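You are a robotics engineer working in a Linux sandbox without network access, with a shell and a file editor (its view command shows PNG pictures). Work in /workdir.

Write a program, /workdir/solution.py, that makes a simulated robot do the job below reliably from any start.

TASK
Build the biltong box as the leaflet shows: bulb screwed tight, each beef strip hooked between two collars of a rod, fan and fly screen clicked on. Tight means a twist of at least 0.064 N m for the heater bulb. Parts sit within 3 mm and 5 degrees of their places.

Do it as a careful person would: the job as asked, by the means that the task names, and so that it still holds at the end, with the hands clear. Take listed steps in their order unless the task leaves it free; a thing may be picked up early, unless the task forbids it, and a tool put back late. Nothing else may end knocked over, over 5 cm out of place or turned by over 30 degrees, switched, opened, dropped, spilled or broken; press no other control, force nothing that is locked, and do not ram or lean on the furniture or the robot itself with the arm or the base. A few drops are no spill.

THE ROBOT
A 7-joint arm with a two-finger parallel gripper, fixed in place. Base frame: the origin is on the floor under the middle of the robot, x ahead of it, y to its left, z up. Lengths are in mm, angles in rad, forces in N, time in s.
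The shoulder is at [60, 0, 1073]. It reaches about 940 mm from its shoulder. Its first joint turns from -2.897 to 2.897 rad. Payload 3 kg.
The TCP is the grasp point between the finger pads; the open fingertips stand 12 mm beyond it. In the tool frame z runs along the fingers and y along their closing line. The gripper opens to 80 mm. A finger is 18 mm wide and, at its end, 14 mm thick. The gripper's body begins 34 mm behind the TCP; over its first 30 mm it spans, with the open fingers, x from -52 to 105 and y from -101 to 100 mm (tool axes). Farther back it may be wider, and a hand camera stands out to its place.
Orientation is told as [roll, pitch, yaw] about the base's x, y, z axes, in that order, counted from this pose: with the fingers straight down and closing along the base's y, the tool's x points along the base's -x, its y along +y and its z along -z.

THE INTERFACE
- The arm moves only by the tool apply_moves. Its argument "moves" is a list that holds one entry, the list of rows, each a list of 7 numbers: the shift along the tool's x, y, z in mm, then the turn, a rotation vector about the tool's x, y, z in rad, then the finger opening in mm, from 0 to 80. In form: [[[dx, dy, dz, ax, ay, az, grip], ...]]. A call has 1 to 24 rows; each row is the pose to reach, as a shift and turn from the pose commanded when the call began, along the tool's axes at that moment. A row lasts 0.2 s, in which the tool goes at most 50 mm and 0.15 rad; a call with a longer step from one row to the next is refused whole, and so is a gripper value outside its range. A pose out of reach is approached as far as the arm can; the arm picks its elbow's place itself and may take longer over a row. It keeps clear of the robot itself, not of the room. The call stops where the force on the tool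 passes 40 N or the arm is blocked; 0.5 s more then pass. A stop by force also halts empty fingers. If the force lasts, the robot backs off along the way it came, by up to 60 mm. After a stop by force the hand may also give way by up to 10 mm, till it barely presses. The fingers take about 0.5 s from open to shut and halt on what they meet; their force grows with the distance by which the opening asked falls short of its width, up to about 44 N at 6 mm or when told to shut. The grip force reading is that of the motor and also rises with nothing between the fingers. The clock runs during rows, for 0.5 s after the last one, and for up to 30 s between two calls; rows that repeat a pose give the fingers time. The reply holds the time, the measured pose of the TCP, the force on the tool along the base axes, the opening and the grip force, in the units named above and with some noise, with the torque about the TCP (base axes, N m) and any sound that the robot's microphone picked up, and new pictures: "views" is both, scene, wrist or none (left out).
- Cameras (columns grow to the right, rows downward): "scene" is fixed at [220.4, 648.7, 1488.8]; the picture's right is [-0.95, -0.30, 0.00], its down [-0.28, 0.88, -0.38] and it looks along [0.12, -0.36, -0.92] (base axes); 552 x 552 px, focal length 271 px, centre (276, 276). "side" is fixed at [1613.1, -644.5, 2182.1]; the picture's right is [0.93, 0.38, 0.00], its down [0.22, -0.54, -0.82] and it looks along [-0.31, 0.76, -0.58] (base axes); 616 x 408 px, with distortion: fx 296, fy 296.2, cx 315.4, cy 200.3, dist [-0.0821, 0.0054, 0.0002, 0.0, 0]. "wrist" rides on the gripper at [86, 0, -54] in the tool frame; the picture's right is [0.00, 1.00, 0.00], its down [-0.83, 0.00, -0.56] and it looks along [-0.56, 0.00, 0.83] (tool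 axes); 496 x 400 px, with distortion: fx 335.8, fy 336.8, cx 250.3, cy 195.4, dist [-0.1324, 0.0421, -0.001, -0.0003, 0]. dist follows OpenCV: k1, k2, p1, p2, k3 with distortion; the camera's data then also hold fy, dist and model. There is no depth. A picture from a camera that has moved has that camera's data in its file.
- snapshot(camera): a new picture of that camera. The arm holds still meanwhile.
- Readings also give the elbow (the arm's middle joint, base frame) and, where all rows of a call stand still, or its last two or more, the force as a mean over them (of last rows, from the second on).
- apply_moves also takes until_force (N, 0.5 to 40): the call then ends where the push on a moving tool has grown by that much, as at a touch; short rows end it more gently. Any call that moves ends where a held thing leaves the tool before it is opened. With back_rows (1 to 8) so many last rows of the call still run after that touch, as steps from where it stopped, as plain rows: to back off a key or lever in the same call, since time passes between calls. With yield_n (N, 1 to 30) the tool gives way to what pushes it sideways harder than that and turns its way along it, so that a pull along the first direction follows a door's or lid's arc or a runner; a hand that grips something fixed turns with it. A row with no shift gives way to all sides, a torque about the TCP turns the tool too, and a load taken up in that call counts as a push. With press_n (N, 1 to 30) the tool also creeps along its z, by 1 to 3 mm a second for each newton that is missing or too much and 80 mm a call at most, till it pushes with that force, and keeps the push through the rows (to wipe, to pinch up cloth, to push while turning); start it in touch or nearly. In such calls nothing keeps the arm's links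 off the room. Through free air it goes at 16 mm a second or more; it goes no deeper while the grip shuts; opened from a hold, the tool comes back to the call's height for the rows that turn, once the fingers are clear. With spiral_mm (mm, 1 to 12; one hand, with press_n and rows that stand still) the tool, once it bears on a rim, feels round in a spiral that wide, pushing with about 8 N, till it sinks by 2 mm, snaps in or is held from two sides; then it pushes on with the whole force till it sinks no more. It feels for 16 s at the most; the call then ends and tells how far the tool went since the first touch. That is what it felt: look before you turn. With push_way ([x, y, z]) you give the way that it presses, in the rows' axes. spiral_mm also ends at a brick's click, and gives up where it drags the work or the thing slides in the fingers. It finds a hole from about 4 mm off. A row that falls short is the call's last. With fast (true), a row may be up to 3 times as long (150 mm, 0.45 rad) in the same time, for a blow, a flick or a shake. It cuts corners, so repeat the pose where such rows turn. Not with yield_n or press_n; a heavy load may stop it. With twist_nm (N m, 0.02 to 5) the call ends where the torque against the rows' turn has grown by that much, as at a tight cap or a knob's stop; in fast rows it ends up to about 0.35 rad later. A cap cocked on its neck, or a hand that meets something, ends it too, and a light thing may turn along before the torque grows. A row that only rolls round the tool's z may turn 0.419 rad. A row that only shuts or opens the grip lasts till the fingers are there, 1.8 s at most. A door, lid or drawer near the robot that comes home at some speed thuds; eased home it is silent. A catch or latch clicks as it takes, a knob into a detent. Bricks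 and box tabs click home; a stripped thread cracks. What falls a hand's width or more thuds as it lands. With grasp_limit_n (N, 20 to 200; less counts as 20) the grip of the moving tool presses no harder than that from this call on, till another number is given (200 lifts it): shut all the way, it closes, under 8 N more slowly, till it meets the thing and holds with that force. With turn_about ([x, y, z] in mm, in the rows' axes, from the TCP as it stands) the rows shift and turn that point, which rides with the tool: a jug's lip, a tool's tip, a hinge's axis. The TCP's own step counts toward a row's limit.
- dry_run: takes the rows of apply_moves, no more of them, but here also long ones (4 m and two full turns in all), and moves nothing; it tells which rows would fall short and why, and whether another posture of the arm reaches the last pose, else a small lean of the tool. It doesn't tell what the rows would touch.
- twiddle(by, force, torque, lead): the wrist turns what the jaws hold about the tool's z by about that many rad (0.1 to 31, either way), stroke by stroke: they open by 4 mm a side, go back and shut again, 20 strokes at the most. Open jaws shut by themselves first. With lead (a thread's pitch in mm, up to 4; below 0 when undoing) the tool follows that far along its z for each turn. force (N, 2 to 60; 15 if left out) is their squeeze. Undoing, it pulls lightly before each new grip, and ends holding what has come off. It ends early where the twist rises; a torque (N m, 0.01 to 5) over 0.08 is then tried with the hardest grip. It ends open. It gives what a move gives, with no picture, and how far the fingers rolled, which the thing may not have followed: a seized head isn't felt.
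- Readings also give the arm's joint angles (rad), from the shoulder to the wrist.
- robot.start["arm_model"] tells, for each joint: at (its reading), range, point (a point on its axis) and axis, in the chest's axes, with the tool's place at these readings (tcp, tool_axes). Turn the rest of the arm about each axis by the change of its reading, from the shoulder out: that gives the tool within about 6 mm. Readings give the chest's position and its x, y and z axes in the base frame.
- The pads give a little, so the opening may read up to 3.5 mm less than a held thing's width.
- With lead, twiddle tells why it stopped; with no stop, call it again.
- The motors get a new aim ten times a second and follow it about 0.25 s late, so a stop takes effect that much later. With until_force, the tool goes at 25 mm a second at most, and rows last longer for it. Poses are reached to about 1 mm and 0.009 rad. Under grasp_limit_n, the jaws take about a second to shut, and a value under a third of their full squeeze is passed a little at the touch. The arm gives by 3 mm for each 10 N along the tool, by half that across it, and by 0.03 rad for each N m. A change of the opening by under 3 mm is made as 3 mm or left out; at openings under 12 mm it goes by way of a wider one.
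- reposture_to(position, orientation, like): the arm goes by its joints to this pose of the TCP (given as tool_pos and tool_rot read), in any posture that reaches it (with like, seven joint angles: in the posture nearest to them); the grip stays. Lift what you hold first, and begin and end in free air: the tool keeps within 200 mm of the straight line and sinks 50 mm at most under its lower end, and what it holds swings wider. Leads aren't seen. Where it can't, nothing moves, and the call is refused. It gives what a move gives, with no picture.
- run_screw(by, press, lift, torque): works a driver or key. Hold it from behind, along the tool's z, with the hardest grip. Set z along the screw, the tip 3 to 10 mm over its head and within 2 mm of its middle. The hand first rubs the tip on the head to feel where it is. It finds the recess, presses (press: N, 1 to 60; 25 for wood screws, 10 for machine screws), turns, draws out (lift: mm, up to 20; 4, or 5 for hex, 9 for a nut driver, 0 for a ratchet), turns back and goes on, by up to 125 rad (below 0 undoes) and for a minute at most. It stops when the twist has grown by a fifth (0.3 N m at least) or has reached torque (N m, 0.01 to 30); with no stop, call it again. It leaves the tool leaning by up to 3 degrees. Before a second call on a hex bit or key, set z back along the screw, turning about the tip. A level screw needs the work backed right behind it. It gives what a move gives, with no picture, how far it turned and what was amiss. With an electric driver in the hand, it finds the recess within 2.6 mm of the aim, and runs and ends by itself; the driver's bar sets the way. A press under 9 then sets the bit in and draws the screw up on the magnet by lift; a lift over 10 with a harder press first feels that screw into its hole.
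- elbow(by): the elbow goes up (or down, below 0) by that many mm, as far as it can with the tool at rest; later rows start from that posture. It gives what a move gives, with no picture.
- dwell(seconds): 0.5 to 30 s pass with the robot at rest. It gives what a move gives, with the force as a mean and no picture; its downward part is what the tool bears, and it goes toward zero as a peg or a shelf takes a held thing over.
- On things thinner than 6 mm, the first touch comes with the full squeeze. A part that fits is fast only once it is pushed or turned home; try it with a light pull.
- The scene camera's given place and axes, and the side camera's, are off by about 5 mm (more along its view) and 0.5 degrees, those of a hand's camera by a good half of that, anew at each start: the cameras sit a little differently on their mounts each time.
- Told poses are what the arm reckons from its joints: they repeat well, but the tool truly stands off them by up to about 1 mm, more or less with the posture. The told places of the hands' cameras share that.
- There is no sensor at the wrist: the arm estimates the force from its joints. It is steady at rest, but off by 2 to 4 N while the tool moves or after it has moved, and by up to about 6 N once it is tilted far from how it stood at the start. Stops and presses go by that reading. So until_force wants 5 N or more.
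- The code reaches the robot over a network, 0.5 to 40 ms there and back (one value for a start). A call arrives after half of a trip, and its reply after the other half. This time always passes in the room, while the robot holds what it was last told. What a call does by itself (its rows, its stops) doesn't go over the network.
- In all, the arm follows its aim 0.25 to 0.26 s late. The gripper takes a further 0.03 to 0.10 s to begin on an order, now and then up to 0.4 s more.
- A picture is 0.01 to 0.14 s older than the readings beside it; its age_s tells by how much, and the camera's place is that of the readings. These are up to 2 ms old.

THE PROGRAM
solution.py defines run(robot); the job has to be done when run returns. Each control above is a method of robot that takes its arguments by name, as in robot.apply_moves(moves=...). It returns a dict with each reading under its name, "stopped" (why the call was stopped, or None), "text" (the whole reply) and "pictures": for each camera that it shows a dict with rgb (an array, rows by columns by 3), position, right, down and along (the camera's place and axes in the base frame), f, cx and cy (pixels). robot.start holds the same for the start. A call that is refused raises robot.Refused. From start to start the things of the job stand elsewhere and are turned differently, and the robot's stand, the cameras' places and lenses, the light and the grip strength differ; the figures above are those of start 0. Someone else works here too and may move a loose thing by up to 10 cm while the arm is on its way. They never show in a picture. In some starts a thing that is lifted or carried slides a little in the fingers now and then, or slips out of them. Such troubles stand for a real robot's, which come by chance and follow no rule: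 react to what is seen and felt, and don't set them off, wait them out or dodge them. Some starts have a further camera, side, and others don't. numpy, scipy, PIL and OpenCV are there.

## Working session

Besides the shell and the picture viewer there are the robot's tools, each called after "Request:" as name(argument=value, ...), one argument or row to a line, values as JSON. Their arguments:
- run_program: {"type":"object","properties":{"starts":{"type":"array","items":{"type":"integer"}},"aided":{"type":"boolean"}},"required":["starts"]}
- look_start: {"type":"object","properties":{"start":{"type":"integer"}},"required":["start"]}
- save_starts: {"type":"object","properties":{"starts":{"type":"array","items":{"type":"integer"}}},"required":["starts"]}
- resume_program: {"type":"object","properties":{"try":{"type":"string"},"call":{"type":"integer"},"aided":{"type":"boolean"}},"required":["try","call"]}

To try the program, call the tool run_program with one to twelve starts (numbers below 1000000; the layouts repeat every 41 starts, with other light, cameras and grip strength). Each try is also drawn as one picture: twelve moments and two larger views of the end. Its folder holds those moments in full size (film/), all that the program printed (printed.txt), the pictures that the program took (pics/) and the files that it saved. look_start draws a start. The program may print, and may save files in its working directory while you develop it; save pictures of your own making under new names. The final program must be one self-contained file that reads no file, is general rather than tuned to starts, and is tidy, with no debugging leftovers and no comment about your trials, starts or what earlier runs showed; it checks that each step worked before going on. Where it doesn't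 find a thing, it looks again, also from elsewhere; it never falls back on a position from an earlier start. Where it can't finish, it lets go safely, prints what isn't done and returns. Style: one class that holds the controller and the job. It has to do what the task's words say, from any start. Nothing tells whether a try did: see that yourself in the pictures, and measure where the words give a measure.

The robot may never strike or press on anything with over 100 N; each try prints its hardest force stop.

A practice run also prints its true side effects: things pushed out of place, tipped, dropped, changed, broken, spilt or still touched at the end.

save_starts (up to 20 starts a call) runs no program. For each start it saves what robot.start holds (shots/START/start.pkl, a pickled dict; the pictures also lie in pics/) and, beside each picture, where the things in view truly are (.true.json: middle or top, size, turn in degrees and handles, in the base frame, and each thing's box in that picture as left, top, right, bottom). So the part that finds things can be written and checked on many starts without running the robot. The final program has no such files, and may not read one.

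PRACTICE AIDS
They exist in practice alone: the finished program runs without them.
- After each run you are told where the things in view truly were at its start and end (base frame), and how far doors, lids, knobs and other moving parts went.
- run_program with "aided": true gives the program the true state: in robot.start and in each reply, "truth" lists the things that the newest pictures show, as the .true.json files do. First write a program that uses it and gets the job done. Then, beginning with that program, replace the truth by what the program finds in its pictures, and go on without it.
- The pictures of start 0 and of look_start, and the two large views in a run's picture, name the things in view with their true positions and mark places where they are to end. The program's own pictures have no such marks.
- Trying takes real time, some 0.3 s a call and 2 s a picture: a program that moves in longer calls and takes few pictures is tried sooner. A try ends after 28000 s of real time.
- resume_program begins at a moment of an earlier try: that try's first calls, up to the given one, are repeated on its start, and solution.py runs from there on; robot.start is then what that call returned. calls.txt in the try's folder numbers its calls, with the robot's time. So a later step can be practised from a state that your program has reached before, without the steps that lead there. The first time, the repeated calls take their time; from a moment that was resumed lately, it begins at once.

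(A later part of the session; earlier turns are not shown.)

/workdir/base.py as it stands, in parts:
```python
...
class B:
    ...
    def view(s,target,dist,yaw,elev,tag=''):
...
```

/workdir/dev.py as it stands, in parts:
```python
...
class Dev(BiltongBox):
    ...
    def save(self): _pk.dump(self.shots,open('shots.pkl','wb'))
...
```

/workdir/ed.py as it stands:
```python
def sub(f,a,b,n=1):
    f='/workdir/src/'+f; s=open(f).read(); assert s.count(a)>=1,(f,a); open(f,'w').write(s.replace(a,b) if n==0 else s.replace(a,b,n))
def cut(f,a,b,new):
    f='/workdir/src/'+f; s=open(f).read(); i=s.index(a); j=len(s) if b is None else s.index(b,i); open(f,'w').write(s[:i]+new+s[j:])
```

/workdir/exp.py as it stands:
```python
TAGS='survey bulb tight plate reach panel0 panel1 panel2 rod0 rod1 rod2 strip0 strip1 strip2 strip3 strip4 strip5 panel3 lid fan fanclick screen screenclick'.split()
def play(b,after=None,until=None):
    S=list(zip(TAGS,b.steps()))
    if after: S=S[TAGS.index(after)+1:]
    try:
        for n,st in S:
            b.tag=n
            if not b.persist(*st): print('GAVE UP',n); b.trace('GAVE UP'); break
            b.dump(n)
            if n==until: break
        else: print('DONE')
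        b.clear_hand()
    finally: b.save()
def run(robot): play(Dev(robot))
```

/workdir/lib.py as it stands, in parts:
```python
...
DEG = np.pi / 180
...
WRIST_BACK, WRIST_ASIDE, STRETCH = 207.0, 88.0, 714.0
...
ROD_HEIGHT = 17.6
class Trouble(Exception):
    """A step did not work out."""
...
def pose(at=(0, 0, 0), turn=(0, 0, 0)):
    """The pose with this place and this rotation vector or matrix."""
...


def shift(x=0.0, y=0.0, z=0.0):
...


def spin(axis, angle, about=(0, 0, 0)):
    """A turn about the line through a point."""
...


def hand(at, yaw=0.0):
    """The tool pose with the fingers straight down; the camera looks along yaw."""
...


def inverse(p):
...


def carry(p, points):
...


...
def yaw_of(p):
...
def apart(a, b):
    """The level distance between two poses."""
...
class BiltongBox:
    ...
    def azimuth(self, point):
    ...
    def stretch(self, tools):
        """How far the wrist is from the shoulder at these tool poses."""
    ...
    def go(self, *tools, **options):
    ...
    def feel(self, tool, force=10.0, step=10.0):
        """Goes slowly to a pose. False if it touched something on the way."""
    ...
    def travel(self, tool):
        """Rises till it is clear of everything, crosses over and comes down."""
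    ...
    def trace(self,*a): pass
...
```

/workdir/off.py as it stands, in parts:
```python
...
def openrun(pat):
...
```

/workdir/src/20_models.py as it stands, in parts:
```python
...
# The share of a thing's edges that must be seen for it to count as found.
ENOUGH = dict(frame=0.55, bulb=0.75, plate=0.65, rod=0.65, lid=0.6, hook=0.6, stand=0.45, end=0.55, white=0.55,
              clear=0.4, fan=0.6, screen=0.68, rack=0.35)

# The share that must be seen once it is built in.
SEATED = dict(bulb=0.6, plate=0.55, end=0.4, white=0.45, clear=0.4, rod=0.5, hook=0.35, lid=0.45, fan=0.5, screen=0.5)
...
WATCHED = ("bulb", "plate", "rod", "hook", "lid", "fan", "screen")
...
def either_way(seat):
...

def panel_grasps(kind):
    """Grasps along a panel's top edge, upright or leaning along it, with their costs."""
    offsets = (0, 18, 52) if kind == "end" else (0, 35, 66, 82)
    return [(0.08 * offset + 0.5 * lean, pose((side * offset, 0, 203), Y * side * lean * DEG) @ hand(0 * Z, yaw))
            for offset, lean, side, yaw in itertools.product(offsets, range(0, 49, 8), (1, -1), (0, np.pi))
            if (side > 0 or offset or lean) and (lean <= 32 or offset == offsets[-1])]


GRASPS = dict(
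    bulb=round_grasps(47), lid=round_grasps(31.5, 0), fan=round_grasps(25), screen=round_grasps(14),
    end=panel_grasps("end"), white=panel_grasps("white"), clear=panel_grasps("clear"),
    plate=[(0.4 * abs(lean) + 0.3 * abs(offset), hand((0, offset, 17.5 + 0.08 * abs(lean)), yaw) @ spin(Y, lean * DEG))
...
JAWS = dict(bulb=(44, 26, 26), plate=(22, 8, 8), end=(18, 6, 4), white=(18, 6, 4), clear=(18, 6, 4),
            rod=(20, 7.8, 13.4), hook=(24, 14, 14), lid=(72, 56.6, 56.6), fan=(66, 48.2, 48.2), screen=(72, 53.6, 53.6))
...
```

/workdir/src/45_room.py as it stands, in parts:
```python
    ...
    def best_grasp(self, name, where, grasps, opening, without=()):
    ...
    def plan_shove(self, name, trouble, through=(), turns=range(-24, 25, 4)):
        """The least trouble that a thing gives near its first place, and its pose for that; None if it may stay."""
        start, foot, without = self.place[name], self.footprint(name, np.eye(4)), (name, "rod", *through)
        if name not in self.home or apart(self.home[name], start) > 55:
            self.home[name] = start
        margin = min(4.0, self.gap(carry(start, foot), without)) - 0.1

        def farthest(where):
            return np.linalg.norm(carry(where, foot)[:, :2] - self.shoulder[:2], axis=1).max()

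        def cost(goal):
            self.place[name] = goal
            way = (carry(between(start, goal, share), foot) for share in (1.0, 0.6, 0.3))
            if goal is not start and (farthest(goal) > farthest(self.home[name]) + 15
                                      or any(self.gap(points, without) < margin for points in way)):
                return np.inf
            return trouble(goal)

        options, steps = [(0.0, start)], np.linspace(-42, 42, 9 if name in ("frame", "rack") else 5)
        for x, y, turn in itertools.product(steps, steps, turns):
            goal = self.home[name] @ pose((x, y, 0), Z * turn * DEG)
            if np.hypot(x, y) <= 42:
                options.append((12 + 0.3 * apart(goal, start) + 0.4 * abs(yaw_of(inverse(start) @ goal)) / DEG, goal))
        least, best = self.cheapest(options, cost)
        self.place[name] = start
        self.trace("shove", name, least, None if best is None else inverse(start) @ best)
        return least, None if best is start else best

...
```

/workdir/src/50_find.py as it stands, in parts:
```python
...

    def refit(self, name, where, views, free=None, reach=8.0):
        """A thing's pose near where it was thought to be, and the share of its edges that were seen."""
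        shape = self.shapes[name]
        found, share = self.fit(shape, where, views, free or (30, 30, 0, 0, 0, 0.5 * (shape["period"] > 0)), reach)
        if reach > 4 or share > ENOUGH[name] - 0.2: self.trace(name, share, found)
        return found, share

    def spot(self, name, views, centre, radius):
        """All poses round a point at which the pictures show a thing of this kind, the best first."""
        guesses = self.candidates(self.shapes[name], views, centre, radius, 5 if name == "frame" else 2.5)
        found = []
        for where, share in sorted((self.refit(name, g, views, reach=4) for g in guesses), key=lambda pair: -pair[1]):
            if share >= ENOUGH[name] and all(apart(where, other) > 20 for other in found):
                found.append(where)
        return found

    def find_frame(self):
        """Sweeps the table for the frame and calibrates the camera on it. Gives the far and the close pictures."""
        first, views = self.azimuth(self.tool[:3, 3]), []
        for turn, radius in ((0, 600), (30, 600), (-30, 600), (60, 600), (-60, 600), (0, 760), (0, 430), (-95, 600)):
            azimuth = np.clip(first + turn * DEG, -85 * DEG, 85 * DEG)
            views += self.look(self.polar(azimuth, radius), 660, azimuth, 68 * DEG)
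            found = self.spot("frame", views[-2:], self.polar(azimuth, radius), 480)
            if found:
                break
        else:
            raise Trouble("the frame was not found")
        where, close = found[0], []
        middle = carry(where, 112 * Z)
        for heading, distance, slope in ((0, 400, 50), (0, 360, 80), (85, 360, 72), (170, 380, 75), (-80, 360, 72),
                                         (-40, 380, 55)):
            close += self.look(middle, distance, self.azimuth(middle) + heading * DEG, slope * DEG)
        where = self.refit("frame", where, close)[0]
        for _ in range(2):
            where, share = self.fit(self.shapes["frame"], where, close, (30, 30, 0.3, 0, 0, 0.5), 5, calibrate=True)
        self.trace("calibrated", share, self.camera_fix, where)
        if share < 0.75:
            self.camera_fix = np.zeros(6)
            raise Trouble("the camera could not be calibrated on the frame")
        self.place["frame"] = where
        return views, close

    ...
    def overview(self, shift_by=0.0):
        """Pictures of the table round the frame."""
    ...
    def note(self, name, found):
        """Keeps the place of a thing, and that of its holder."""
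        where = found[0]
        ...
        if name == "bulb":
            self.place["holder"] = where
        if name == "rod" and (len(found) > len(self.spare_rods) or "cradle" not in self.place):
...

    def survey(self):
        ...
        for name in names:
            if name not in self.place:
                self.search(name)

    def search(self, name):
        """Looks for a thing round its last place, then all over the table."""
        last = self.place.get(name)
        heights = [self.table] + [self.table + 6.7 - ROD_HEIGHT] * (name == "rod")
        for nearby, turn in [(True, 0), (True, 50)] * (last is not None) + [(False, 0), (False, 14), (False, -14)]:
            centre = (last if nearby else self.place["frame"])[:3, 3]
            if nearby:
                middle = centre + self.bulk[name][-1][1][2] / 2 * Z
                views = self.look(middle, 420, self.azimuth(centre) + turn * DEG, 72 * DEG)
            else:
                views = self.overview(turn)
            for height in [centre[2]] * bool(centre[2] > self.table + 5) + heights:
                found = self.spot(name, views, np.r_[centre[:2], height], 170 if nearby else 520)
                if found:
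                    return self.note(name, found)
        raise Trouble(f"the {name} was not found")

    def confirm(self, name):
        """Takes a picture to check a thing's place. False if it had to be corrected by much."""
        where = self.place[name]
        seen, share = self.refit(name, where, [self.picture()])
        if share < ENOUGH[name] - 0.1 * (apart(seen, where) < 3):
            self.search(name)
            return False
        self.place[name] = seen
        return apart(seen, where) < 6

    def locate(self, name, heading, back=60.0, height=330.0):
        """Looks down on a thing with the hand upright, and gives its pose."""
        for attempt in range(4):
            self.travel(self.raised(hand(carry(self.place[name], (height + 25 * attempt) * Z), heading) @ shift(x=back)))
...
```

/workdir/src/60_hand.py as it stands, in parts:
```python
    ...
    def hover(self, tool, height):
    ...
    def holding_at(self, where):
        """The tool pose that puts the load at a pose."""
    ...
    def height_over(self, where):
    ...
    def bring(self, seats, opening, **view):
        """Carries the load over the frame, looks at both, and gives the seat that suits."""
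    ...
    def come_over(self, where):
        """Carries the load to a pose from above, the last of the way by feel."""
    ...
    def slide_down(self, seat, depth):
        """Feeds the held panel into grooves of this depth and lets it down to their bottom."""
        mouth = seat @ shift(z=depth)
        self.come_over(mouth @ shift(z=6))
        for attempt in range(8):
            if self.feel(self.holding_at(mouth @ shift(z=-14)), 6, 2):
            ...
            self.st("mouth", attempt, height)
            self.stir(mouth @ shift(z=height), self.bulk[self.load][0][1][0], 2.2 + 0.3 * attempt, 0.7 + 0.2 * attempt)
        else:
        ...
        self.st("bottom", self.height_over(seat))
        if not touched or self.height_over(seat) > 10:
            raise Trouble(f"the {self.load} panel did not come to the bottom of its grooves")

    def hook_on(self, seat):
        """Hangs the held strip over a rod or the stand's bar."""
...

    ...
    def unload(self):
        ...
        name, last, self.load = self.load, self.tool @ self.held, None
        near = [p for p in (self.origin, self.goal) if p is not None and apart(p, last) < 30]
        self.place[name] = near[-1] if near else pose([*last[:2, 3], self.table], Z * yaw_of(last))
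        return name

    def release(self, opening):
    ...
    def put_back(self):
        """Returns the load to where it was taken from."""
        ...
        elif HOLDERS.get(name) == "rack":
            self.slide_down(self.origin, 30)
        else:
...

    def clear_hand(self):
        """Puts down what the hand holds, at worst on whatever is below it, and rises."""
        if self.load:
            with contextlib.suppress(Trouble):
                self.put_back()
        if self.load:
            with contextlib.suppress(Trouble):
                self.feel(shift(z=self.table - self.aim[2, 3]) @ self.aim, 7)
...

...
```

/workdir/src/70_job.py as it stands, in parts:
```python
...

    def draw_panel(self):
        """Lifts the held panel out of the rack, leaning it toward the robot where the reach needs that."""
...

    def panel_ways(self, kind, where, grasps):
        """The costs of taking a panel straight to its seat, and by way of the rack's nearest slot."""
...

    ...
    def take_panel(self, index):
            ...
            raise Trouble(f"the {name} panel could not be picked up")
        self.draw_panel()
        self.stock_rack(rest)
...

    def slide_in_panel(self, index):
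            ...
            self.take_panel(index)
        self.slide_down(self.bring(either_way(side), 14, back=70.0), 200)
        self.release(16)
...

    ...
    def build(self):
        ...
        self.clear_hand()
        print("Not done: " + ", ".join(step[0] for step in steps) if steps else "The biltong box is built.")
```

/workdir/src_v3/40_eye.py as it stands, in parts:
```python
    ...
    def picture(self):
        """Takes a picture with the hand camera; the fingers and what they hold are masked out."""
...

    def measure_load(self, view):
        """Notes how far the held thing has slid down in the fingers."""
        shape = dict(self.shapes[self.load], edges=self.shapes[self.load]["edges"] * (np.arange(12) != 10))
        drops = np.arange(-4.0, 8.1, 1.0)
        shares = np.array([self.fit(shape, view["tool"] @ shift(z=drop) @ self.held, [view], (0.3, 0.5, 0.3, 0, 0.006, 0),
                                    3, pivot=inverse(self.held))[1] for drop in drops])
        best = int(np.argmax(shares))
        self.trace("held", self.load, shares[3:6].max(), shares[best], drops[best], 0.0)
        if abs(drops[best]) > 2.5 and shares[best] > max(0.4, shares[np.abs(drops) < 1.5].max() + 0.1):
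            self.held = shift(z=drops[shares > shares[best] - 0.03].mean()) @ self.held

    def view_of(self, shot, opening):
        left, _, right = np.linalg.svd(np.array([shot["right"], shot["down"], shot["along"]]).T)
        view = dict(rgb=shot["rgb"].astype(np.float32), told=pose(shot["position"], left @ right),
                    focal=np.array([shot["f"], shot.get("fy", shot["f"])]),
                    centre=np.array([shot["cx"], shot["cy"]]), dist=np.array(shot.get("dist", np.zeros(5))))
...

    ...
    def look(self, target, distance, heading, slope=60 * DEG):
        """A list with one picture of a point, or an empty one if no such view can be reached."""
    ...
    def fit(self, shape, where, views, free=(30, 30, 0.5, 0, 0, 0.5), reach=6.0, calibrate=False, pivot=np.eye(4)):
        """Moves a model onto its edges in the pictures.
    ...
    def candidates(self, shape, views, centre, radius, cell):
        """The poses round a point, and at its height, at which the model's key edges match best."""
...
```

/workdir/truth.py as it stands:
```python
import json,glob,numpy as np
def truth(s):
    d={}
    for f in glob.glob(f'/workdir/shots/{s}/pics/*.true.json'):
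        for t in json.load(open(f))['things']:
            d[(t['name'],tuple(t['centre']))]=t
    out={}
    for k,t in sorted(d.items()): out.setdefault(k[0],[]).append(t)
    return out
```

View /workdir/start0/pics/000_side.png

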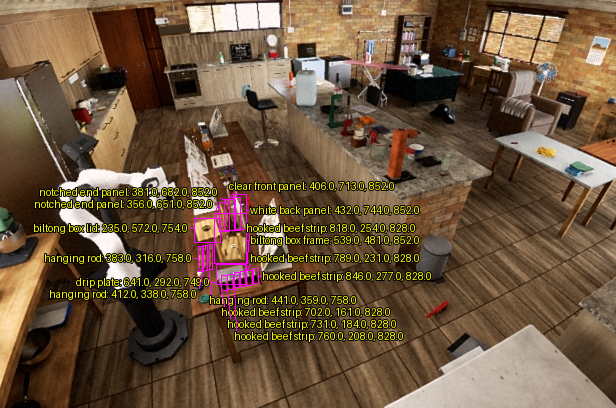

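```bash
cd /workdir; cat mont.py; ls runs/033_start7/pics | sed -n '30,50p'; python3 - <<'E'
from off import *
b,V,st=openrun('033_start7')
from PIL import Image
ims=[V[i]['rgb'].astype(np.uint8)[::-1,::-1] for i in (35,37,39,42)]
Image.fromarray(np.vstack([np.hstack(ims[:2]),np.hstack(ims[2:])])).save('v/m.png')
E
```

```text
import sys,pickle,numpy as np,cv2
# mont.py run idx,idx scale cols
def mont(ims,cols,out,scale=1.0):
    ims=[cv2.resize(i,None,fx=scale,fy=scale,interpolation=cv2.INTER_CUBIC if scale>1 else cv2.INTER_AREA) if scale!=1 else i for i in ims]
    h=max(i.shape[0] for i in ims); w=max(i.shape[1] for i in ims)
    rows=(len(ims)+cols-1)//cols
    W=np.zeros((h*rows,w*cols,3),np.uint8)
    for k,i in enumerate(ims): W[h*(k//cols):h*(k//cols)+i.shape[0],w*(k%cols):w*(k%cols)+i.shape[1]]=i
    cv2.imwrite(out,W[...,::-1])
if __name__=='__main__':
    import glob
    run=glob.glob(f'/workdir/runs/{sys.argv[1]}*')[0]
    S=pickle.load(open(run+'/shots.pkl','rb'))
    idx=[int(i) for i in sys.argv[2].split(',')] if sys.argv[2]!='all' else range(len(S))
    ims=[]
    for i in idx:
        im=S[i]['pic']['rgb'][::-1,::-1].copy(); cv2.putText(im,f"{i} {S[i]['tag']}",(4,12),0,0.4,(0,255,0),1); ims.append(im)
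    mont(ims,int(sys.argv[4]),'/workdir/v/m.png',float(sys.argv[3]))
047_wrist.png
050_wrist.json
050_wrist.png
057_wrist.json
057_wrist.png
066_wrist.json
066_wrist.png
069_wrist.json
069_wrist.png
075_wrist.json
075_wrist.png
082_wrist.json
082_wrist.png
085_wrist.json
085_wrist.png
169_wrist.json
169_wrist.png
172_wrist.json
172_wrist.png
182_wrist.json
182_wrist.png
```

View /workdir/v/m.png

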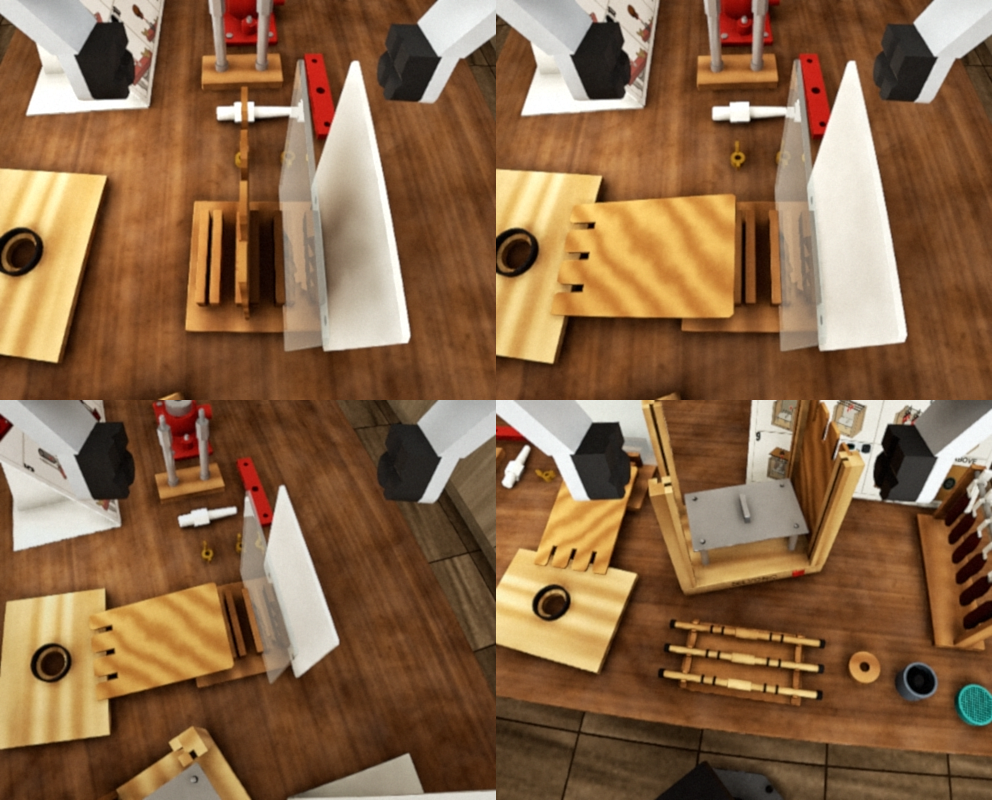

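```bash
cd /workdir; cp -r src src_v4; (python3 t19.py plate '034*' '035*' > /tmp/p.txt; python3 t19.py lid '034*' '035*' > /tmp/l.txt ) & python3 t19.py rod '034_start6' '035_start8' '035_start12' > /tmp/r.txt; python3 t19.py hook '035_start8' '035_start9' > /tmp/h.txt; wait; cat /tmp/p.txt; echo; cat /tmp/l.txt; echo; cat /tmp/r.txt; echo; cat /tmp/h.txt
```

```text
34s4 24 0.73 0.93 [-0.8 -0.1  0.8] -0.0 T [-1.1  0.4 -0.6]
34s4 25 0.72 0.93 [-0.6  0.   0.7] 0.0 T [-0.9 -0.1 -0.2]
34s4 26 0.58 0.75 [-0.9  0.2  0.6] 0.1 T [-1.7  0.2 -0.8]
34s4 27 0.61 0.77 [-1.   0.3  0.6] 0.2 T [-1.7 -0.4  0.2]
34s5 25 0.47 0.64 [-0.5  0.1  0.6] -0.1 T [-1.  -0.8 -0.3]
34s5 26 0.52 0.58 [-0.4 -0.   0.7] -0.1 T [-1.2 -0.4  0. ]
34s5 27 0.67 0.66 [-0.4  0.1  0.5] -0.1 T [-0.9 -0.2 -0.2]
34s5 28 0.67 0.67 [-0.4  0.2  0.5] -0.0 T [-0.5 -0.3  0.4]
34s6 22 0.46 0.76 [0.7 0.3 1. ] -0.3 T [ 0.6 -0.3 -0.6]
34s6 23 0.48 0.76 [0.9 0.3 0.8] -0.0 T [ 0.9  0.1 -0. ]
34s6 24 0.71 0.72 [0.2 0.1 0.8] 0.1 T [-0.3 -0.7 -0.5]
34s6 25 0.75 0.74 [0.2 0.2 0.9] 0.0 T [-0.3 -0.8 -0.5]
35s10 22 0.56 0.76 [-1.   0.   0.4] 0.0 T [-1.5  0.5 -0.1]
35s10 23 0.62 0.78 [-0.9 -0.   0.5] -0.3 T [-0.8 -0.5  0. ]
35s10 24 0.46 0.68 [-1.5  0.   0.2] 0.5 T [-2.4  0.2 -0.5]
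35s10 25 0.33 0.66 [-1.6  0.   0.7] 0.0 T [-1.9 -0.3 -0.7]
35s10 26 0.38 0.70 [-1.7  0.1  0.3] -0.0 T [-2.2 -0.  -0.7]
35s10 29 0.65 0.65 [0.6 0.3 0.2] -0.1 T [ 0.4 -0.4 -0.5]
35s10 30 0.65 0.65 [0.6 0.3 0.2] -0.0 T [ 0.5 -0.1 -0.6]
35s11 22 1.00 0.99 [-0.  -0.2  0.8] -0.1 T [-0.5  0.1  0.2]
35s11 23 0.99 0.99 [ 0.  -0.1  0.7] -0.1 T [-0.2  0.4  0.1]
35s11 24 0.82 0.89 [0.2 0.2 0.9] -0.1 T [-0.2 -0.1  0.6]
35s11 25 0.77 0.88 [0.2 0.1 0.9] -0.1 T [-0.2  0.6  0.6]
35s12 21 0.41 0.45 [-2.   0.1  3.9] 2.7 T [-0.1  0.3 -0.8]
35s12 22 0.41 0.44 [-2.   0.1  3.9] 2.7 T [-0.2  0.5 -0.7]
35s12 23 0.74 0.74 [-0.5  0.2  0.5] -0.2 T [-0.5  0.6  0. ]
35s12 24 0.74 0.73 [-0.5  0.2  0.5] -0.1 T [-0.3  0.  -0.8]
35s13 24 0.72 0.71 [ 0.1 -0.2  0.7] -0.1 T [ 0.  -0.5 -0.6]
35s13 25 0.04 0.95 [-3.  -0.2  9. ] -1.1 T [-3.7 -0.9  7.6]
35s8 27 0.87 0.97 [-1.  -0.3  0.8] -0.4 T [-1.3  0.3 -0.3]
35s8 28 0.72 0.96 [-0.9 -0.2  0.7] -0.1 T [-1.1  0.   0.5]
35s8 29 0.53 0.78 [-1.6 -0.3  0.7] -0.3 T [-1.7 -0.3  0.2]
35s8 30 0.47 0.78 [-1.2 -0.2  0.7] -0.2 T [-1.3  0.   0.3]
35s9 22 0.70 0.78 [0.5 0.2 0.8] -0.0 T [-0.3 -0.1  0.5]
35s9 23 0.78 0.80 [0.3 0.  1. ] -0.4 T [-0.6 -0.2 -0.3]
35s9 24 0.59 0.68 [-0.2  0.3  0.5] 0.1 T [-0.9 -0.1 -0.3]
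35s9 25 0.62 0.67 [-0.3  0.4  0.5] -0.1 T [-0.5  0.1 -0.3]

34s4 113 0.47 0.50 [-0.1 -0.1  1.1] -1.0 T [-0.3 -0.4  0.5]
34s5 97 0.38 0.48 [ 0.7 -0.   0.6] -1.1 T [-0.3 -0.   0.2]
34s6 89 0.38 0.48 [ 0.6 -0.   0.8] -1.2 T [ 0.4 -0.2 -0.2]
35s10 93 0.36 0.47 [0.4 0.  1. ] -1.2 T [-0.3  0.4 -0.3]
35s12 98 0.39 0.48 [ 0.9 -0.1  0.6] -1.5 T [0.4 0.5 0.2]
35s8 92 0.53 0.57 [ 0.4 -0.2  0.4] -1.1 T [-0.6  0.3 -0.1]
35s9 87 0.35 0.46 [0.1 0.3 0.5] -1.4 T [-0.6  0.1 -0. ]

34s6 42 0.46 0.59 [ 0.5 -0.1  1.4] -0.2 T [ 0.4  0.  -0.5]
34s6 43 0.47 0.57 [ 1.6 -0.1  1.9] 1.9 T [ 1.2  0.1 -0.3]
34s6 46 0.46 0.61 [ 0.9 -0.1  0.6] -0.1 T [ 1.2  0.6 -1. ]
34s6 47 0.51 0.62 [ 0.5 -0.1  1. ] -0.3 T [ 0.8 -0.2 -0.8]
34s6 50 0.47 0.60 [ 0.8 -0.   1.1] -0.1 T [ 0.2  0.4 -0.1]
34s6 51 0.50 0.64 [ 1.3 -0.   3. ] 2.5 T [ 0.6 -0.2 -0.8]
35s12 41 0.52 0.52 [ 1.6 -0.1  0.7] 1.6 T [ 0.9  0.  -0. ]
35s12 42 0.52 0.52 [ 1.7 -0.1  0.3] 1.2 T [ 0.1 -0.1 -0.8]
35s12 45 0.38 0.52 [-0.1  0.1  4.1] 2.0 T [16.4  0.2 -0.7]
35s12 46 0.43 0.50 [0.7 0.  1.5] 0.6 T [16.6 -0.4 -0. ]
35s12 47 0.36 0.47 [ 0.1  1.1 14.4] 1.1 T [16.5 -0.1 -1.6]
35s12 49 0.43 0.49 [ 1.5 -0.1  0.7] 1.3 T [16.9 -0.1 -0.6]
35s12 50 0.41 0.51 [ 1.6 -0.  -1.1] -0.4 T [16.4 -0.2 -0.6]
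35s12 51 0.37 0.47 [ 0.4  1.4 13.8] 1.6 T [17.2 -0.  -1.3]
35s12 55 0.49 0.61 [ 1.1 -0.1 -0.6] -0.8 T [ 0.6  0.3 -0.2]
35s12 56 0.52 0.61 [ 1.3 -0.   1. ] 1.1 T [ 1.1 -0.4  0. ]
35s12 59 0.53 0.58 [0.2 0.  0.4] 0.5 T [ 0.5  0.1 -0.7]
35s12 60 0.53 0.60 [0.4 0.1 1. ] -0.5 T [-0.1 -0.1  0.7]
35s8 45 0.61 0.66 [ 0.4 -0.1 -0.1] -1.7 T [ 0.6 -0.2 -0.2]
35s8 46 0.63 0.68 [ 1.  -0.   1.1] 0.6 T [ 0.7  0.3 -0.1]
35s8 49 0.63 0.69 [ 0.3 -0.2  1. ] -0.1 T [ 0.5 -0.2 -0.2]
35s8 50 0.62 0.69 [ 0.2 -0.2  0.3] -1.1 T [ 1.2  0.3 -0.5]
35s8 53 0.64 0.70 [ 0.4 -0.3  0.4] -1.4 T [ 1.2 -0.2 -0.4]
35s8 54 0.62 0.70 [ 0.4 -0.4  0.5] -1.2 T [ 1.3 -0.  -0.2]

35s8 58 0.56 0.57 [-1.1 -0.5  0.9] -0.0 T [-0.8 -0.7 -1.2]
35s8 59 0.56 0.54 [ 0.3 -0.6 -0.7] 0.0 T [-1.3 -0.2 -0.8]
35s8 63 0.56 0.56 [ 0.6 -0.4 -0.5] -0.4 T [-0.3 -1.2 -0.5]
35s8 64 0.57 0.57 [ 0.3 -0.4  0. ] 0.0 T [-0.1 -0.6 -0.4]
35s8 68 0.57 0.58 [ 1.2 -0.1 -0.8] 0.0 T [ 0.  -0.6 -0.9]
35s8 69 0.58 0.58 [ 1.2 -0.1 -0.8] 0.1 T [ 0.  -0.5 -1.1]
35s8 73 0.57 0.57 [ 0.6 -0.3 -0.7] -0.6 T [-0.8 -0.4 -0.7]
35s8 74 0.57 0.57 [ 0.5 -0.3 -0.7] -0.5 T [-0.5  0.  -0.7]
35s8 78 0.57 0.57 [ 0.6 -0.2 -0.8] -0.3 T [-1.  -0.3 -0.8]
35s8 79 0.58 0.58 [ 0.5 -0.2 -0.7] -0.2 T [-0.9 -0.2 -0.8]
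35s8 83 0.56 0.56 [ 0.7 -0.1 -0.7] -0.3 T [-1.2 -0.1 -0.6]
35s8 84 0.47 0.48 [-0.1 -0.2  0.6] 0.6 T [-0.5 -0.4 -0.5]
35s9 53 0.58 0.58 [ 1.1  0.3 -0.8] 0.0 T [-0.2 -0.3 -0.7]
35s9 54 0.57 0.59 [ 0.7  0.4 -0.3] 0.4 T [ 0.6 -0.8 -0.6]
35s9 58 0.58 0.58 [0.1 0.1 0.3] -0.0 T [-0.6 -1.5 -0.4]
35s9 59 0.58 0.58 [0.1 0.1 0.3] -0.0 T [-0.5 -1.4  0.2]
35s9 63 0.51 0.53 [ 0.5  0.8 -1.1] -0.1 T [-0.3  0.7 -0.8]
35s9 64 0.51 0.54 [-2.4  0.9  1.7] -2.2 T [-0.6 -0.2 -0.9]
35s9 68 0.58 0.59 [0.4 0.3 0.4] 0.8 T [-0.3 -0.9 -0.6]
35s9 69 0.57 0.58 [0.4 0.4 0.4] 0.9 T [-0.2 -0.3 -0.6]
35s9 73 0.58 0.58 [ 0.4  0.1 -0.7] -0.3 T [-0.5 -1.2 -1. ]
35s9 74 0.58 0.58 [ 0.5  0.1 -0.7] -0.3 T [-0.8 -1.2 -0.7]
35s9 78 0.58 0.58 [0.3 0.2 0. ] 0.1 T [-0.2 -0.7 -0.1]
35s9 79 0.58 0.59 [-0.   0.3  0.5] 0.6 T [ 0.2 -1.2 -0.3]
```

```bash
cd /workdir; python3 - <<'E'
from ed import *
# aliases
sub('20_models.py','ENOUGH = dict(frame=0.55,','ENOUGH = dict(frame=0.5,')
sub('20_models.py','''# The share that must be seen once it is built in.''','''# The steps by which the edges of a thing nearly repeat.
PITCHES = dict(rod=16 * X, rack=40 * Y)

# The share that must be seen once it is built in.''')
cut('50_find.py','    def refit(','    def find_frame','''    def refit(self, name, where, views, free=None, reach=8.0):
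        """A thing's pose near where it was thought to be, and the share of its edges that were seen."""
        shape = self.shapes[name]
        free = free or (30, 30, 0, 0, 0, 0.5 * (shape["period"] > 0))
        guesses = [where] + [where @ pose(side * PITCHES[name]) for side in (1, -1) if name in PITCHES]
        found, share = max((self.fit(shape, guess, views, free, reach) for guess in guesses), key=lambda pair: pair[1])
        if reach > 4 or share > ENOUGH[name] - 0.2: self.trace(name, share, found)
        return found, share

    def spot(self, name, views, centre, radius, heights=(0,), free=None):
        """All poses round a point at which the pictures show a thing of this kind, the best first."""
        fits = [self.refit(name, guess, views, free, 8 if free else 4) for height in heights
                for guess in self.candidates(self.shapes[name], views, np.r_[centre[:2], self.table + height], radius,
                                             5 if name == "frame" else 2.5)]
        found = []
        for where, share in sorted(fits, key=lambda pair: -pair[1]):
            socket = name == "bulb" and apart(where, self.place["frame"]) < 10 and where[2, 3] < self.table + 10
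            if share >= ENOUGH[name] and not socket and all(apart(where, other) > 20 for other in found):
                found.append(where)
        return found

''')
cut('50_find.py','    def search(','    def locate(','''    def search(self, name):
        """Looks for a thing round its last place, where it may also lie on something, then all over the table."""
        last, views = self.place.get(name), []
        flat = [0.0] + [6.7 - ROD_HEIGHT] * (name == "rod")
        for turns in [(-25, 30), (80, -75)] * (last is not None):
            middle, raised = carry(last, np.mean(self.bulk[name][-1], axis=0)), last[2, 3] - self.table
            for turn in turns:
                views += self.look(middle, 400, self.azimuth(middle) + turn * DEG, 70 * DEG)
            found = self.spot(name, views, middle, 170, flat + [raised] * bool(raised > 5))
            if not found and name in WATCHED:
                found = self.spot(name, views, middle, 170, (0, 12, 26, 50, 78), (30, 30, 12, 0.15, 0.15, 0.3))
            if found:
                return self.note(name, found)
        for turn in (0, 14, -14):
            found = self.spot(name, self.overview(turn), self.place["frame"][:3, 3], 520, flat)
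            if found:
                return self.note(name, found)
        raise Trouble(f"the {name} was not found")

    def confirm(self, name):
        """Takes a picture to check a thing's place. False if it had to be corrected by much."""
        where = self.place[name]
        seen, share = self.refit(name, where, [self.picture()])
        if share < ENOUGH[name]:
            self.search(name)
            return False
        self.place[name] = seen
        return apart(seen, where) < 6

''')
sub('50_find.py','''            self.place["holder"] = where''','''            self.place.setdefault("holder", where)''')
sub('60_hand.py','''            if name not in self.place:
                self.search(name)
            grasp =''','''            if name not in self.place or self.best_grasp(name, self.place[name], grasps, JAWS[name][0])[1] is None:
                self.search(name)
            grasp =''')
# in-hand
cut('40_eye.py','    def measure_load(','    def view_of','''    def measure_load(self, view):
        """Notes how the held thing has slid in the fingers, if the picture clearly shows that it has."""
        shape = dict(self.shapes[self.load], edges=self.shapes[self.load]["edges"] * (np.arange(12) != 10))

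        def match(held, free, reach):
            return self.fit(shape, view["tool"] @ held, [view], free, reach, pivot=inverse(held))

        kept = match(self.held, (0.3, 0.5, 0.3, 0, 0.006, 0), 3)[1]
        where, share = max((match(self.held @ shift(z=-drop), (1.5, 0.5, 1.5, 0, 0.05, 0), 6) for drop in range(-2, 15, 2)),
                           key=lambda pair: pair[1])
        self.trace("held", self.load, kept, share, *(inverse(view["tool"]) @ where - self.held)[[2, 0], 3])
        if share > max(0.45, kept + 0.15):
            self.held = inverse(view["tool"]) @ where

''')
# panel grips
cut('20_models.py','def panel_grasps','GRASPS = dict','''def panel_grasps(kind):
    """Grasps along a panel's top edge, upright or leaning along it, with their costs; the best is deep and in the middle."""
    offsets = (0, 18, 52) if kind == "end" else (0, 35, 66, 82)
    spots = [(0, 194), *((offset, 203) for offset in offsets)]
    return [(0.25 * offset + 0.5 * lean + 0.4 * (height - 194),
             pose((side * offset, 0, height), Y * side * lean * DEG) @ hand(0 * Z, yaw))
            for (offset, height), lean, side, yaw in itertools.product(spots, range(0, 49, 8), (1, -1), (0, np.pi))
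            if (side > 0 or offset or lean) and (lean <= 32 or offset == offsets[-1])]


''')
# slide_down / put back
sub('60_hand.py','''        mouth = seat @ shift(z=depth)
        self.come_over(mouth @ shift(z=6))
        for attempt in range(8):''','''        mouth = seat @ shift(z=depth)
        self.feel(self.holding_at(mouth @ shift(z=6)))
        for attempt in range(6):''')
sub('60_hand.py','2.2 + 0.3 * attempt, 0.7 + 0.2 * attempt)','2.2 + 0.4 * attempt, 0.7 + 0.5 * attempt)')
sub('60_hand.py','self.height_over(seat) > 10:','self.height_over(seat) > 16:')
sub('60_hand.py','''            self.slide_down(self.origin, 30)''','''            way = self.way_out_of_rack()[:3:-1]
            self.travel(way[0])
            self.go(*way)
            self.slide_down(self.origin, 30)''')
cut('70_job.py','    def draw_panel(','    def panel_ways','')
sub('60_hand.py','''    def hook_on(self, seat):''','''    def way_out_of_rack(self):
        """The poses that lift the held panel out of the rack, leaning it toward the robot where the reach needs that."""
        path, lean = [], 0.0
        for rise in (11, 22, 33, *range(50, 251, 20)):
            for _ in range(40):
                tool = self.holding_at(self.origin @ spin(X, lean, 212 * Z) @ shift(z=rise))
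                if self.stretch(tool) <= STRETCH or rise <= 33:
                    break
                lean += DEG
            path.append(tool)
        return path

    def hook_on(self, seat):''')
sub('70_job.py','self.draw_panel()','self.go(*self.way_out_of_rack())')
sub('70_job.py','''        self.slide_down(self.bring(either_way(side), 14, back=70.0), 200)''','''        seat = self.bring(either_way(side), 14, back=70.0)
        self.travel(self.hover(self.holding_at(seat), 228))
        self.slide_down(seat, 200)''')
sub('60_hand.py','''        self.place[name] = near[-1] if near else pose([*last[:2, 3], self.table], Z * yaw_of(last))''','''        self.place[name] = near[-1] if near else pose([*last[:2, 3], self.table], Z * yaw_of(last))
        if self.place[name] is self.origin:
            self.place[name] = pose(self.origin[:3, 3], Z * yaw_of(self.origin))''')
sub('45_room.py','''        for x, y, turn in itertools.product(steps, steps, turns):''','''        for x, y, turn in itertools.product([0.0] if name == "cradle" else steps, steps, turns):''')
sub('70_job.py','''        print("Not done: " + ", ".join(step[0] for step in steps) if steps else "The biltong box is built.")
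''','''        print("Not done: " + ", ".join(step[0] for step in steps) if steps else "The biltong box is built.")
''')
sub('60_hand.py','''        if self.load:
            with contextlib.suppress(Trouble):
                self.put_back()
        if self.load:
            with contextlib.suppress(Trouble):''','''        if self.load:
            with contextlib.suppress(Trouble, self.robot.Refused):
                self.put_back()
        if self.load:
            with contextlib.suppress(Trouble, self.robot.Refused):''')
E
cat plan.py; cat lay.py; sed -i 's/abs(float(w\[5\]))>2.3 or float(w\[3\])<0.4/abs(float(w[5]))>2.3 or float(w[3])<0.4/' S; ./build.sh exp.py
```

```text
from lay import *
import sys,time
def d(a,p): 
    if p is None: return None
    q=inverse(a)@p; return (round(q[0,3]),round(q[1,3]),round(np.degrees(yaw_of(q))))
def gd(g): return None if g is None else (round(np.hypot(g[0,3],g[1,3])),round(np.degrees(np.arccos(-g[2,2]))))
def study(b,L,tag):
    t0=time.time(); b.place=dict(L); b.table=740; o=[tag]
    def shove(n,tr):
        p=b.plan_shove(n,tr)[1]
        if p is not None: o.append(f'{n}{d(b.home[n],p)}'); b.place[n]=p
    p=b.plan_shove('frame',lambda _:b.best_grasp('plate',L['plate'],GRASPS['plate'],22)[0],turns=[0])[1]
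    if p is not None:
        o.append('byBulb %.0f'%b.best_grasp('bulb',b.place['frame']@shift(z=28.5),GRASPS['bulb'],44,('frame',))[0]); b.place['frame']=p; o.append(f"{d(b.home['frame'],p)} %.0f"%b.best_grasp('bulb',b.place['frame']@shift(z=28.5),GRASPS['bulb'],44,('frame',))[0])
    c,g=b.best_grasp('plate',L['plate'],GRASPS['plate'],22); del b.place['plate']
    o.append(f'plate {c:.0f}{gd(g)}')
    if g is not None and b.best_seat('plate',either_way(shift(z=74.5)),g,22)[0]>REGRASP:
        up=hand(17.5*Z,yaw_of(g@pose(turn=FINGERS_DOWN)))
        o.append('rest %.0f'%min(b.strain(w@up,22)+b.strain(w@g,22) for w in (L['lid']@pose(28*Z,Z*k*np.pi/6) for k in range(12))))
    b.built_in('frame',(-83,-53,24),(83,53,77)); shove('frame',b.frame_trouble); o.append('ft %.0f'%b.frame_trouble(b.place['frame']))
    for i in range(4):
        k,sl,side=PANELS[i]; b.stock_rack(PANELS[i:]); G=[b.seated(kk,either_way(se),16) for kk,_,se in PANELS[i:]]
        def sh(n,p,*a): o.append(f'{n}{d(b.home[n],p)}'); b.place[n]=p
        b.shove=sh; b.locate=lambda n,*a: b.place[n]
        p=b.clear_way_for_rack(partial(b.rack_trouble,PANELS[i:],G))
        if p is not None: sh('rack',p)
        w=b.place['rack']@shift(y=sl); st,de=b.panel_ways(k,w,G[0])
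        c,g=b.best_grasp(k,w,G[0] if st<=de else GRASPS[k],18); o.append(f'{k} {c:.0f}{gd(g)}')
        if st>de:
            w=b.place['rack']@shift(y=-60); b.stock_rack(PANELS[i+1:]); c1=b.strain(w@g,18,('rack',),33)
            b.stock_rack([(k,-60,side)]+PANELS[i+1:]); c,g=b.best_grasp(k,w,G[0],18); o.append(f'VIA {c1:.0f} {c:.0f}{gd(g)}')
        b.built_in('frame',*np.sort(carry(side,BULK[k][0]),axis=0))
        if i==2:
            rods=[shift(y=y) for y in (-36,0,36)]; C=b.place['cradle']; rods.sort(key=lambda r:-apart(C@r,b.place['frame']))
            o.append('rod %.0f'%b.best_grasp('rod',C@rods[0],GRASPS['rod'],19)[0])
            shove('cradle',lambda c:sum(b.best_grasp('rod',c@r,GRASPS['rod'],19)[0] for r in rods[1:]))
            o.append(' '.join('%.0f'%b.best_grasp('rod',b.place['cradle']@r,GRASPS['rod'],19)[0] for r in rods[1:]))
            S=max(either_way(L['stand']),key=lambda p:b.distance(p@shift(x=1)))
            o.append('hooks '+' '.join('/'.join('%.0f'%b.best_grasp('hook',w,b.seated('hook',[STRIP_SEATS[j]],20),24)[0] for w in either_way(S@shift(x=37*j-92.5))) for j in range(6)))
    b.stock_rack([]); o.append('lid %.0f'%b.best_grasp('lid',L['lid'],b.seated('lid',either_way(shift(z=216)),66),72)[0])
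    print(*o,f'{time.time()-t0:.0f}s',flush=True)
if __name__=='__main__':
    for s in map(int,sys.argv[1:]):
        b,L,ys=layout(s); study(b,L,s)
from off import *
def layout(s):
    T=truth(s); b=ctl(s)
    def away(p,loc):
        return p@spin(Z,np.pi*(abs(wrap(yaw_of(p)+loc-b.azimuth(p[:3,3])))>np.pi/2))
    W=away(tp(T['white back panel'][0]),np.pi/2)
    ys=[carry(inverse(W),t['centre'])[1] for k in('notched end panel','clear front panel','white back panel') for t in T[k]]
    H=T['hooked beef strip']; S=away(pose([*np.mean([h['centre'][:2] for h in H],0),740],Z*H[0]['yaw']*DEG),0)
    R=T['hanging rod']; C=pose([*np.mean([h['centre'][:2] for h in R],0),740],Z*R[0]['yaw']*DEG)
    return b,dict(frame=tp(T['biltong box frame'][0])@shift(y=1.5),rack=W@shift(y=np.mean(ys)),lid=tp(T['biltong box lid'][0]),plate=tp(T['drip plate'][0]),stand=S,cradle=C),ys
HALF=dict(frame=(110,80),rack=(94.5,84),lid=(110,80),plate=(83,53),stand=(120,40),cradle=(111,50))
def drawlay(b,L,extra=(),tag=''):
    im=np.full((380,380,3),255,np.uint8); az=b.azimuth(L['frame'][:3,3]); R=inverse(pose([*b.shoulder[:2],740],Z*az))
    def px(p): q=carry(R,p); return np.c_[190-q[:,1]*.38,400-(q[:,0]-100)*.45*.38/.45-60].astype(np.int32)
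    for r,c in ((803,(0,160,0)),(746,(0,0,200))):
        t=np.linspace(-1,1,60)+az; cv2.polylines(im,[px(np.c_[60+r*np.cos(t),r*np.sin(t),t])],False,c,1)
    for k,p in list(L.items())+list(extra):
        x,y=HALF[k]; col=(0,0,0) if p is L[k] else (255,0,0)
        cv2.polylines(im,[px(carry(p,[(x,y,0),(x,-y,0),(-x,-y,0),(-x,y,0)]))],True,col,1)
        if k=='rack':
            for yy,w in((-60,64),(-20,64),(20,94),(60,94)): cv2.polylines(im,[px(carry(p,[(w,yy,0),(-w,yy,0)]))],False,(200,100,0) if p is L[k] else col,1)
        if k=='frame': cv2.polylines(im,[px(carry(p,[(88,69,0),(-88,69,0)]))],False,(200,100,0),2)
    cv2.putText(im,tag,(4,14),0,.5,(0,0,0),1); return im
if __name__=='__main__':
    ims=[]
    for s in range(20):
        b,L,ys=layout(s); r=lambda p:np.linalg.norm(p[:2,3]-b.shoulder[:2]); rel=lambda p,l:np.degrees(wrap(yaw_of(p)+l-b.azimuth(p[:3,3])))
        print(s,f"rack r {r(L['rack']):.0f} rel {rel(L['rack'],np.pi/2):.0f} az {np.degrees(b.azimuth(L['rack'][:3,3])):.0f}| frame r {r(L['frame']):.0f} rel {rel(L['frame'],np.pi/2):.0f} | stand r {r(L['stand']):.0f} rel {rel(L['stand'],0):.0f} | plate r {r(L['plate']):.0f} lid r {r(L['lid']):.0f} rods r {r(L['cradle']):.0f}",np.round(ys))
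        ims.append(drawlay(b,L,tag=str(s)))
    mont(ims,5,'v/m.png')
```

```bash
cd /workdir; python3 - <<'E'
from ed import *
sub('60_hand.py','''        near = [p for p in (self.origin, self.goal) if p is not None and apart(p, last) < 30]
        self.place[name] = near[-1] if near else pose([*last[:2, 3], self.table], Z * yaw_of(last))
        if self.place[name] is self.origin:
            self.place[name] = pose(self.origin[:3, 3], Z * yaw_of(self.origin))''','''        middle = np.mean(self.bulk[name][0], axis=0)
        if self.goal is not None and apart(self.goal, last) < 30:
            self.place[name] = self.goal
        elif apart(self.origin, last) < 30:
            self.place[name] = pose(carry(self.origin, middle), Z * yaw_of(self.origin)) @ pose(-middle)
        else:
            self.place[name] = pose([*last[:2, 3], self.table], Z * yaw_of(last))''')
E
./build.sh exp.py; (python3 plan.py 0 1 2 3 4 5 6 7 8 9 > /tmp/a.txt &  python3 plan.py 10 11 12 13 14 15 16 17 18 19 > /tmp/b.txt; wait); cat /tmp/a.txt /tmp/b.txt
```

```text
0 plate 15(10, 24) rest 38 ft 9 rack(11, -21, -4) end 4(0, 0) end 4(0, 0) white 17(0, 16) rod 2 cradle(0, -21, 4) 2 5 hooks 21/22 21/22 3/3 2/3 3/3 19/20 clear 5(0, 0) lid 0 10s
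1 plate 8(0, 16) rest 38 ft 17 rack(-21, -32, -12) end 3(0, 0) end 4(0, 0) white 35(0, 32) rod 2 2 16 hooks 22/22 22/22 3/3 3/3 3/3 3/3 clear 5(0, 0) lid 1 16s
2 plate 13(10, 16) rest 38 ft 5 end 3(0, 0) end 3(0, 0) white 5(0, 0) rod 2 2 9 hooks 22/22 21/22 3/3 2/3 3/3 2/3 clear 5(0, 0) lid 1 2s
3 plate 8(0, 8) ft 5 end 3(0, 0) end 3(0, 0) white 5(0, 0) rod 2 cradle(0, -42, -12) 2 9 hooks 22/22 22/22 3/3 3/3 3/3 3/3 clear 5(0, 0) lid 1 9s
4 plate 9(0, 16) rest 38 frame(0, 32, -8) ft 23 rack(-10, -32, -24) end 16(0, 16) end 20(18, 16) white 40(35, 16) rod 2 cradle(0, -42, 4) 2 9 hooks 25/21 22/21 7/2 3/2 7/2 3/2 clear 38(0, 32) lid 1 284s
5 plate 12(10, 16) rest 38 frame(-21, 32, 4) ft 18 lid(0, -21, -16) rack(0, -42, -16) end 3(0, 0) end 9(0, 8) white 47(66, 16) rod 2 cradle(0, -42, 0) 2 7 hooks 26/21 22/21 7/2 3/2 7/2 3/2 clear 46(35, 24) lid 0 53s
6 plate 18(10, 16) rest 37 ft 5 rack(10, -10, -20) end 2(0, 0) end 2(0, 0) white 4(0, 0) rod 2 2 7 hooks 22/22 22/22 3/3 3/3 3/3 3/3 clear 4(0, 0) lid 2 12s
7 byBulb 12 (-21, 10, 0) 12 plate 20(10, 8) rest 37 ft 5 rack(0, -32, 0) end 3(0, 0) end 3(0, 0) white 5(0, 0) rod 2 2 8 hooks 22/22 22/22 3/3 3/3 3/3 3/3 clear 5(0, 0) lid 2 8s
8 plate 19(0, 24) rest 38 ft 5 end 4(0, 0) end 4(0, 0) white 6(0, 0) rod 4 11 26 hooks 22/22 22/22 3/3 3/3 3/3 3/3 clear 6(0, 0) lid 1 14s
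9 plate 25(0, 16) rest 37 ft 5 end 4(0, 0) end 4(0, 0) white 6(0, 0) rod 2 cradle(0, -21, 0) 2 8 hooks 22/22 22/22 4/3 3/3 3/3 3/3 clear 6(0, 0) lid 1 8s
10 plate 24(0, 16) rest 37 ft 5 end 3(0, 0) end 3(0, 0) white 5(0, 0) rod 9 4 7 hooks 22/22 22/22 4/3 3/3 3/3 3/3 clear 5(0, 0) lid 1 4s
11 plate 13(0, 16) rest 38 ft 5 rack(0, -42, -16) end 3(0, 0) end 4(0, 0) white 5(0, 0) rod 2 cradle(0, -42, 0) 2 5 hooks 22/22 21/22 3/3 3/3 3/3 2/3 clear 5(0, 0) lid 1 10s
12 plate 21(0, 24) rest 38 ft 5 rack(0, -42, -8) end 3(0, 0) end 5(0, 0) white 16(35, 0) rod 2 cradle(0, -21, 8) 2 7 hooks 21/22 21/34 2/3 2/15 2/3 2/15 clear 6(0, 0) lid 0 17s
13 plate 31(10, 24) rest 38 ft 5 end 4(0, 0) end 4(0, 0) white 6(0, 0) rod 4 2 2 hooks 22/22 21/22 3/3 3/3 3/3 2/3 clear 6(0, 0) lid 1 4s
14 plate 8(0, 16) rest 37 ft 5 end 5(0, 0) end 5(0, 0) white 3(0, 0) rod 10 cradle(0, -42, 12) 8 18 hooks 25/20 25/20 6/1 18/1 18/1 18/1 clear 4(0, 0) lid 0 34s
15 byBulb 12 (21, -21, 0) 12 plate 13(10, 16) rest 37 ft 5 rack(-10, -32, -24) end 3(0, 0) end 3(0, 0) white 11(0, 8) rod 2 cradle(0, -42, -4) 2 2 hooks 22/22 21/22 3/3 2/4 3/3 2/3 clear 5(0, 0) lid 2 13s
16 plate 16(0, 16) rest 37 ft 5 end 3(0, 0) end 4(0, 0) white 5(0, 0) rod 2 cradle(0, -42, 0) 2 6 hooks 22/22 21/23 3/4 3/4 3/3 3/4 clear 5(0, 0) lid 1 11s
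17 plate 13(0, 24) rest 38 ft 5 rack(0, -42, -16) end 3(0, 0) end 5(0, 0) white 7(0, 0) rod 2 2 23 hooks 22/22 22/22 3/3 3/3 3/3 8/8 clear 7(0, 0) lid 1 11s
18 plate 8(0, 16) rest 39 frame(32, 0, 0) ft 5 rack(0, -42, -16) end 5(0, 0) end 16(18, 8) white 58(66, 24) rod 10 cradle(0, -42, 20) 8 11 hooks 19/24 19/24 1/5 1/5 1/5 1/5 clear 41(66, 8) lid 1 62s
19 plate 17(0, 16) rest 38 ft 5 end 3(0, 0) end 3(0, 0) white 5(0, 0) rod 8 2 2 hooks 22/22 22/22 3/3 3/3 3/3 3/3 clear 5(0, 0) lid 1 4s
```

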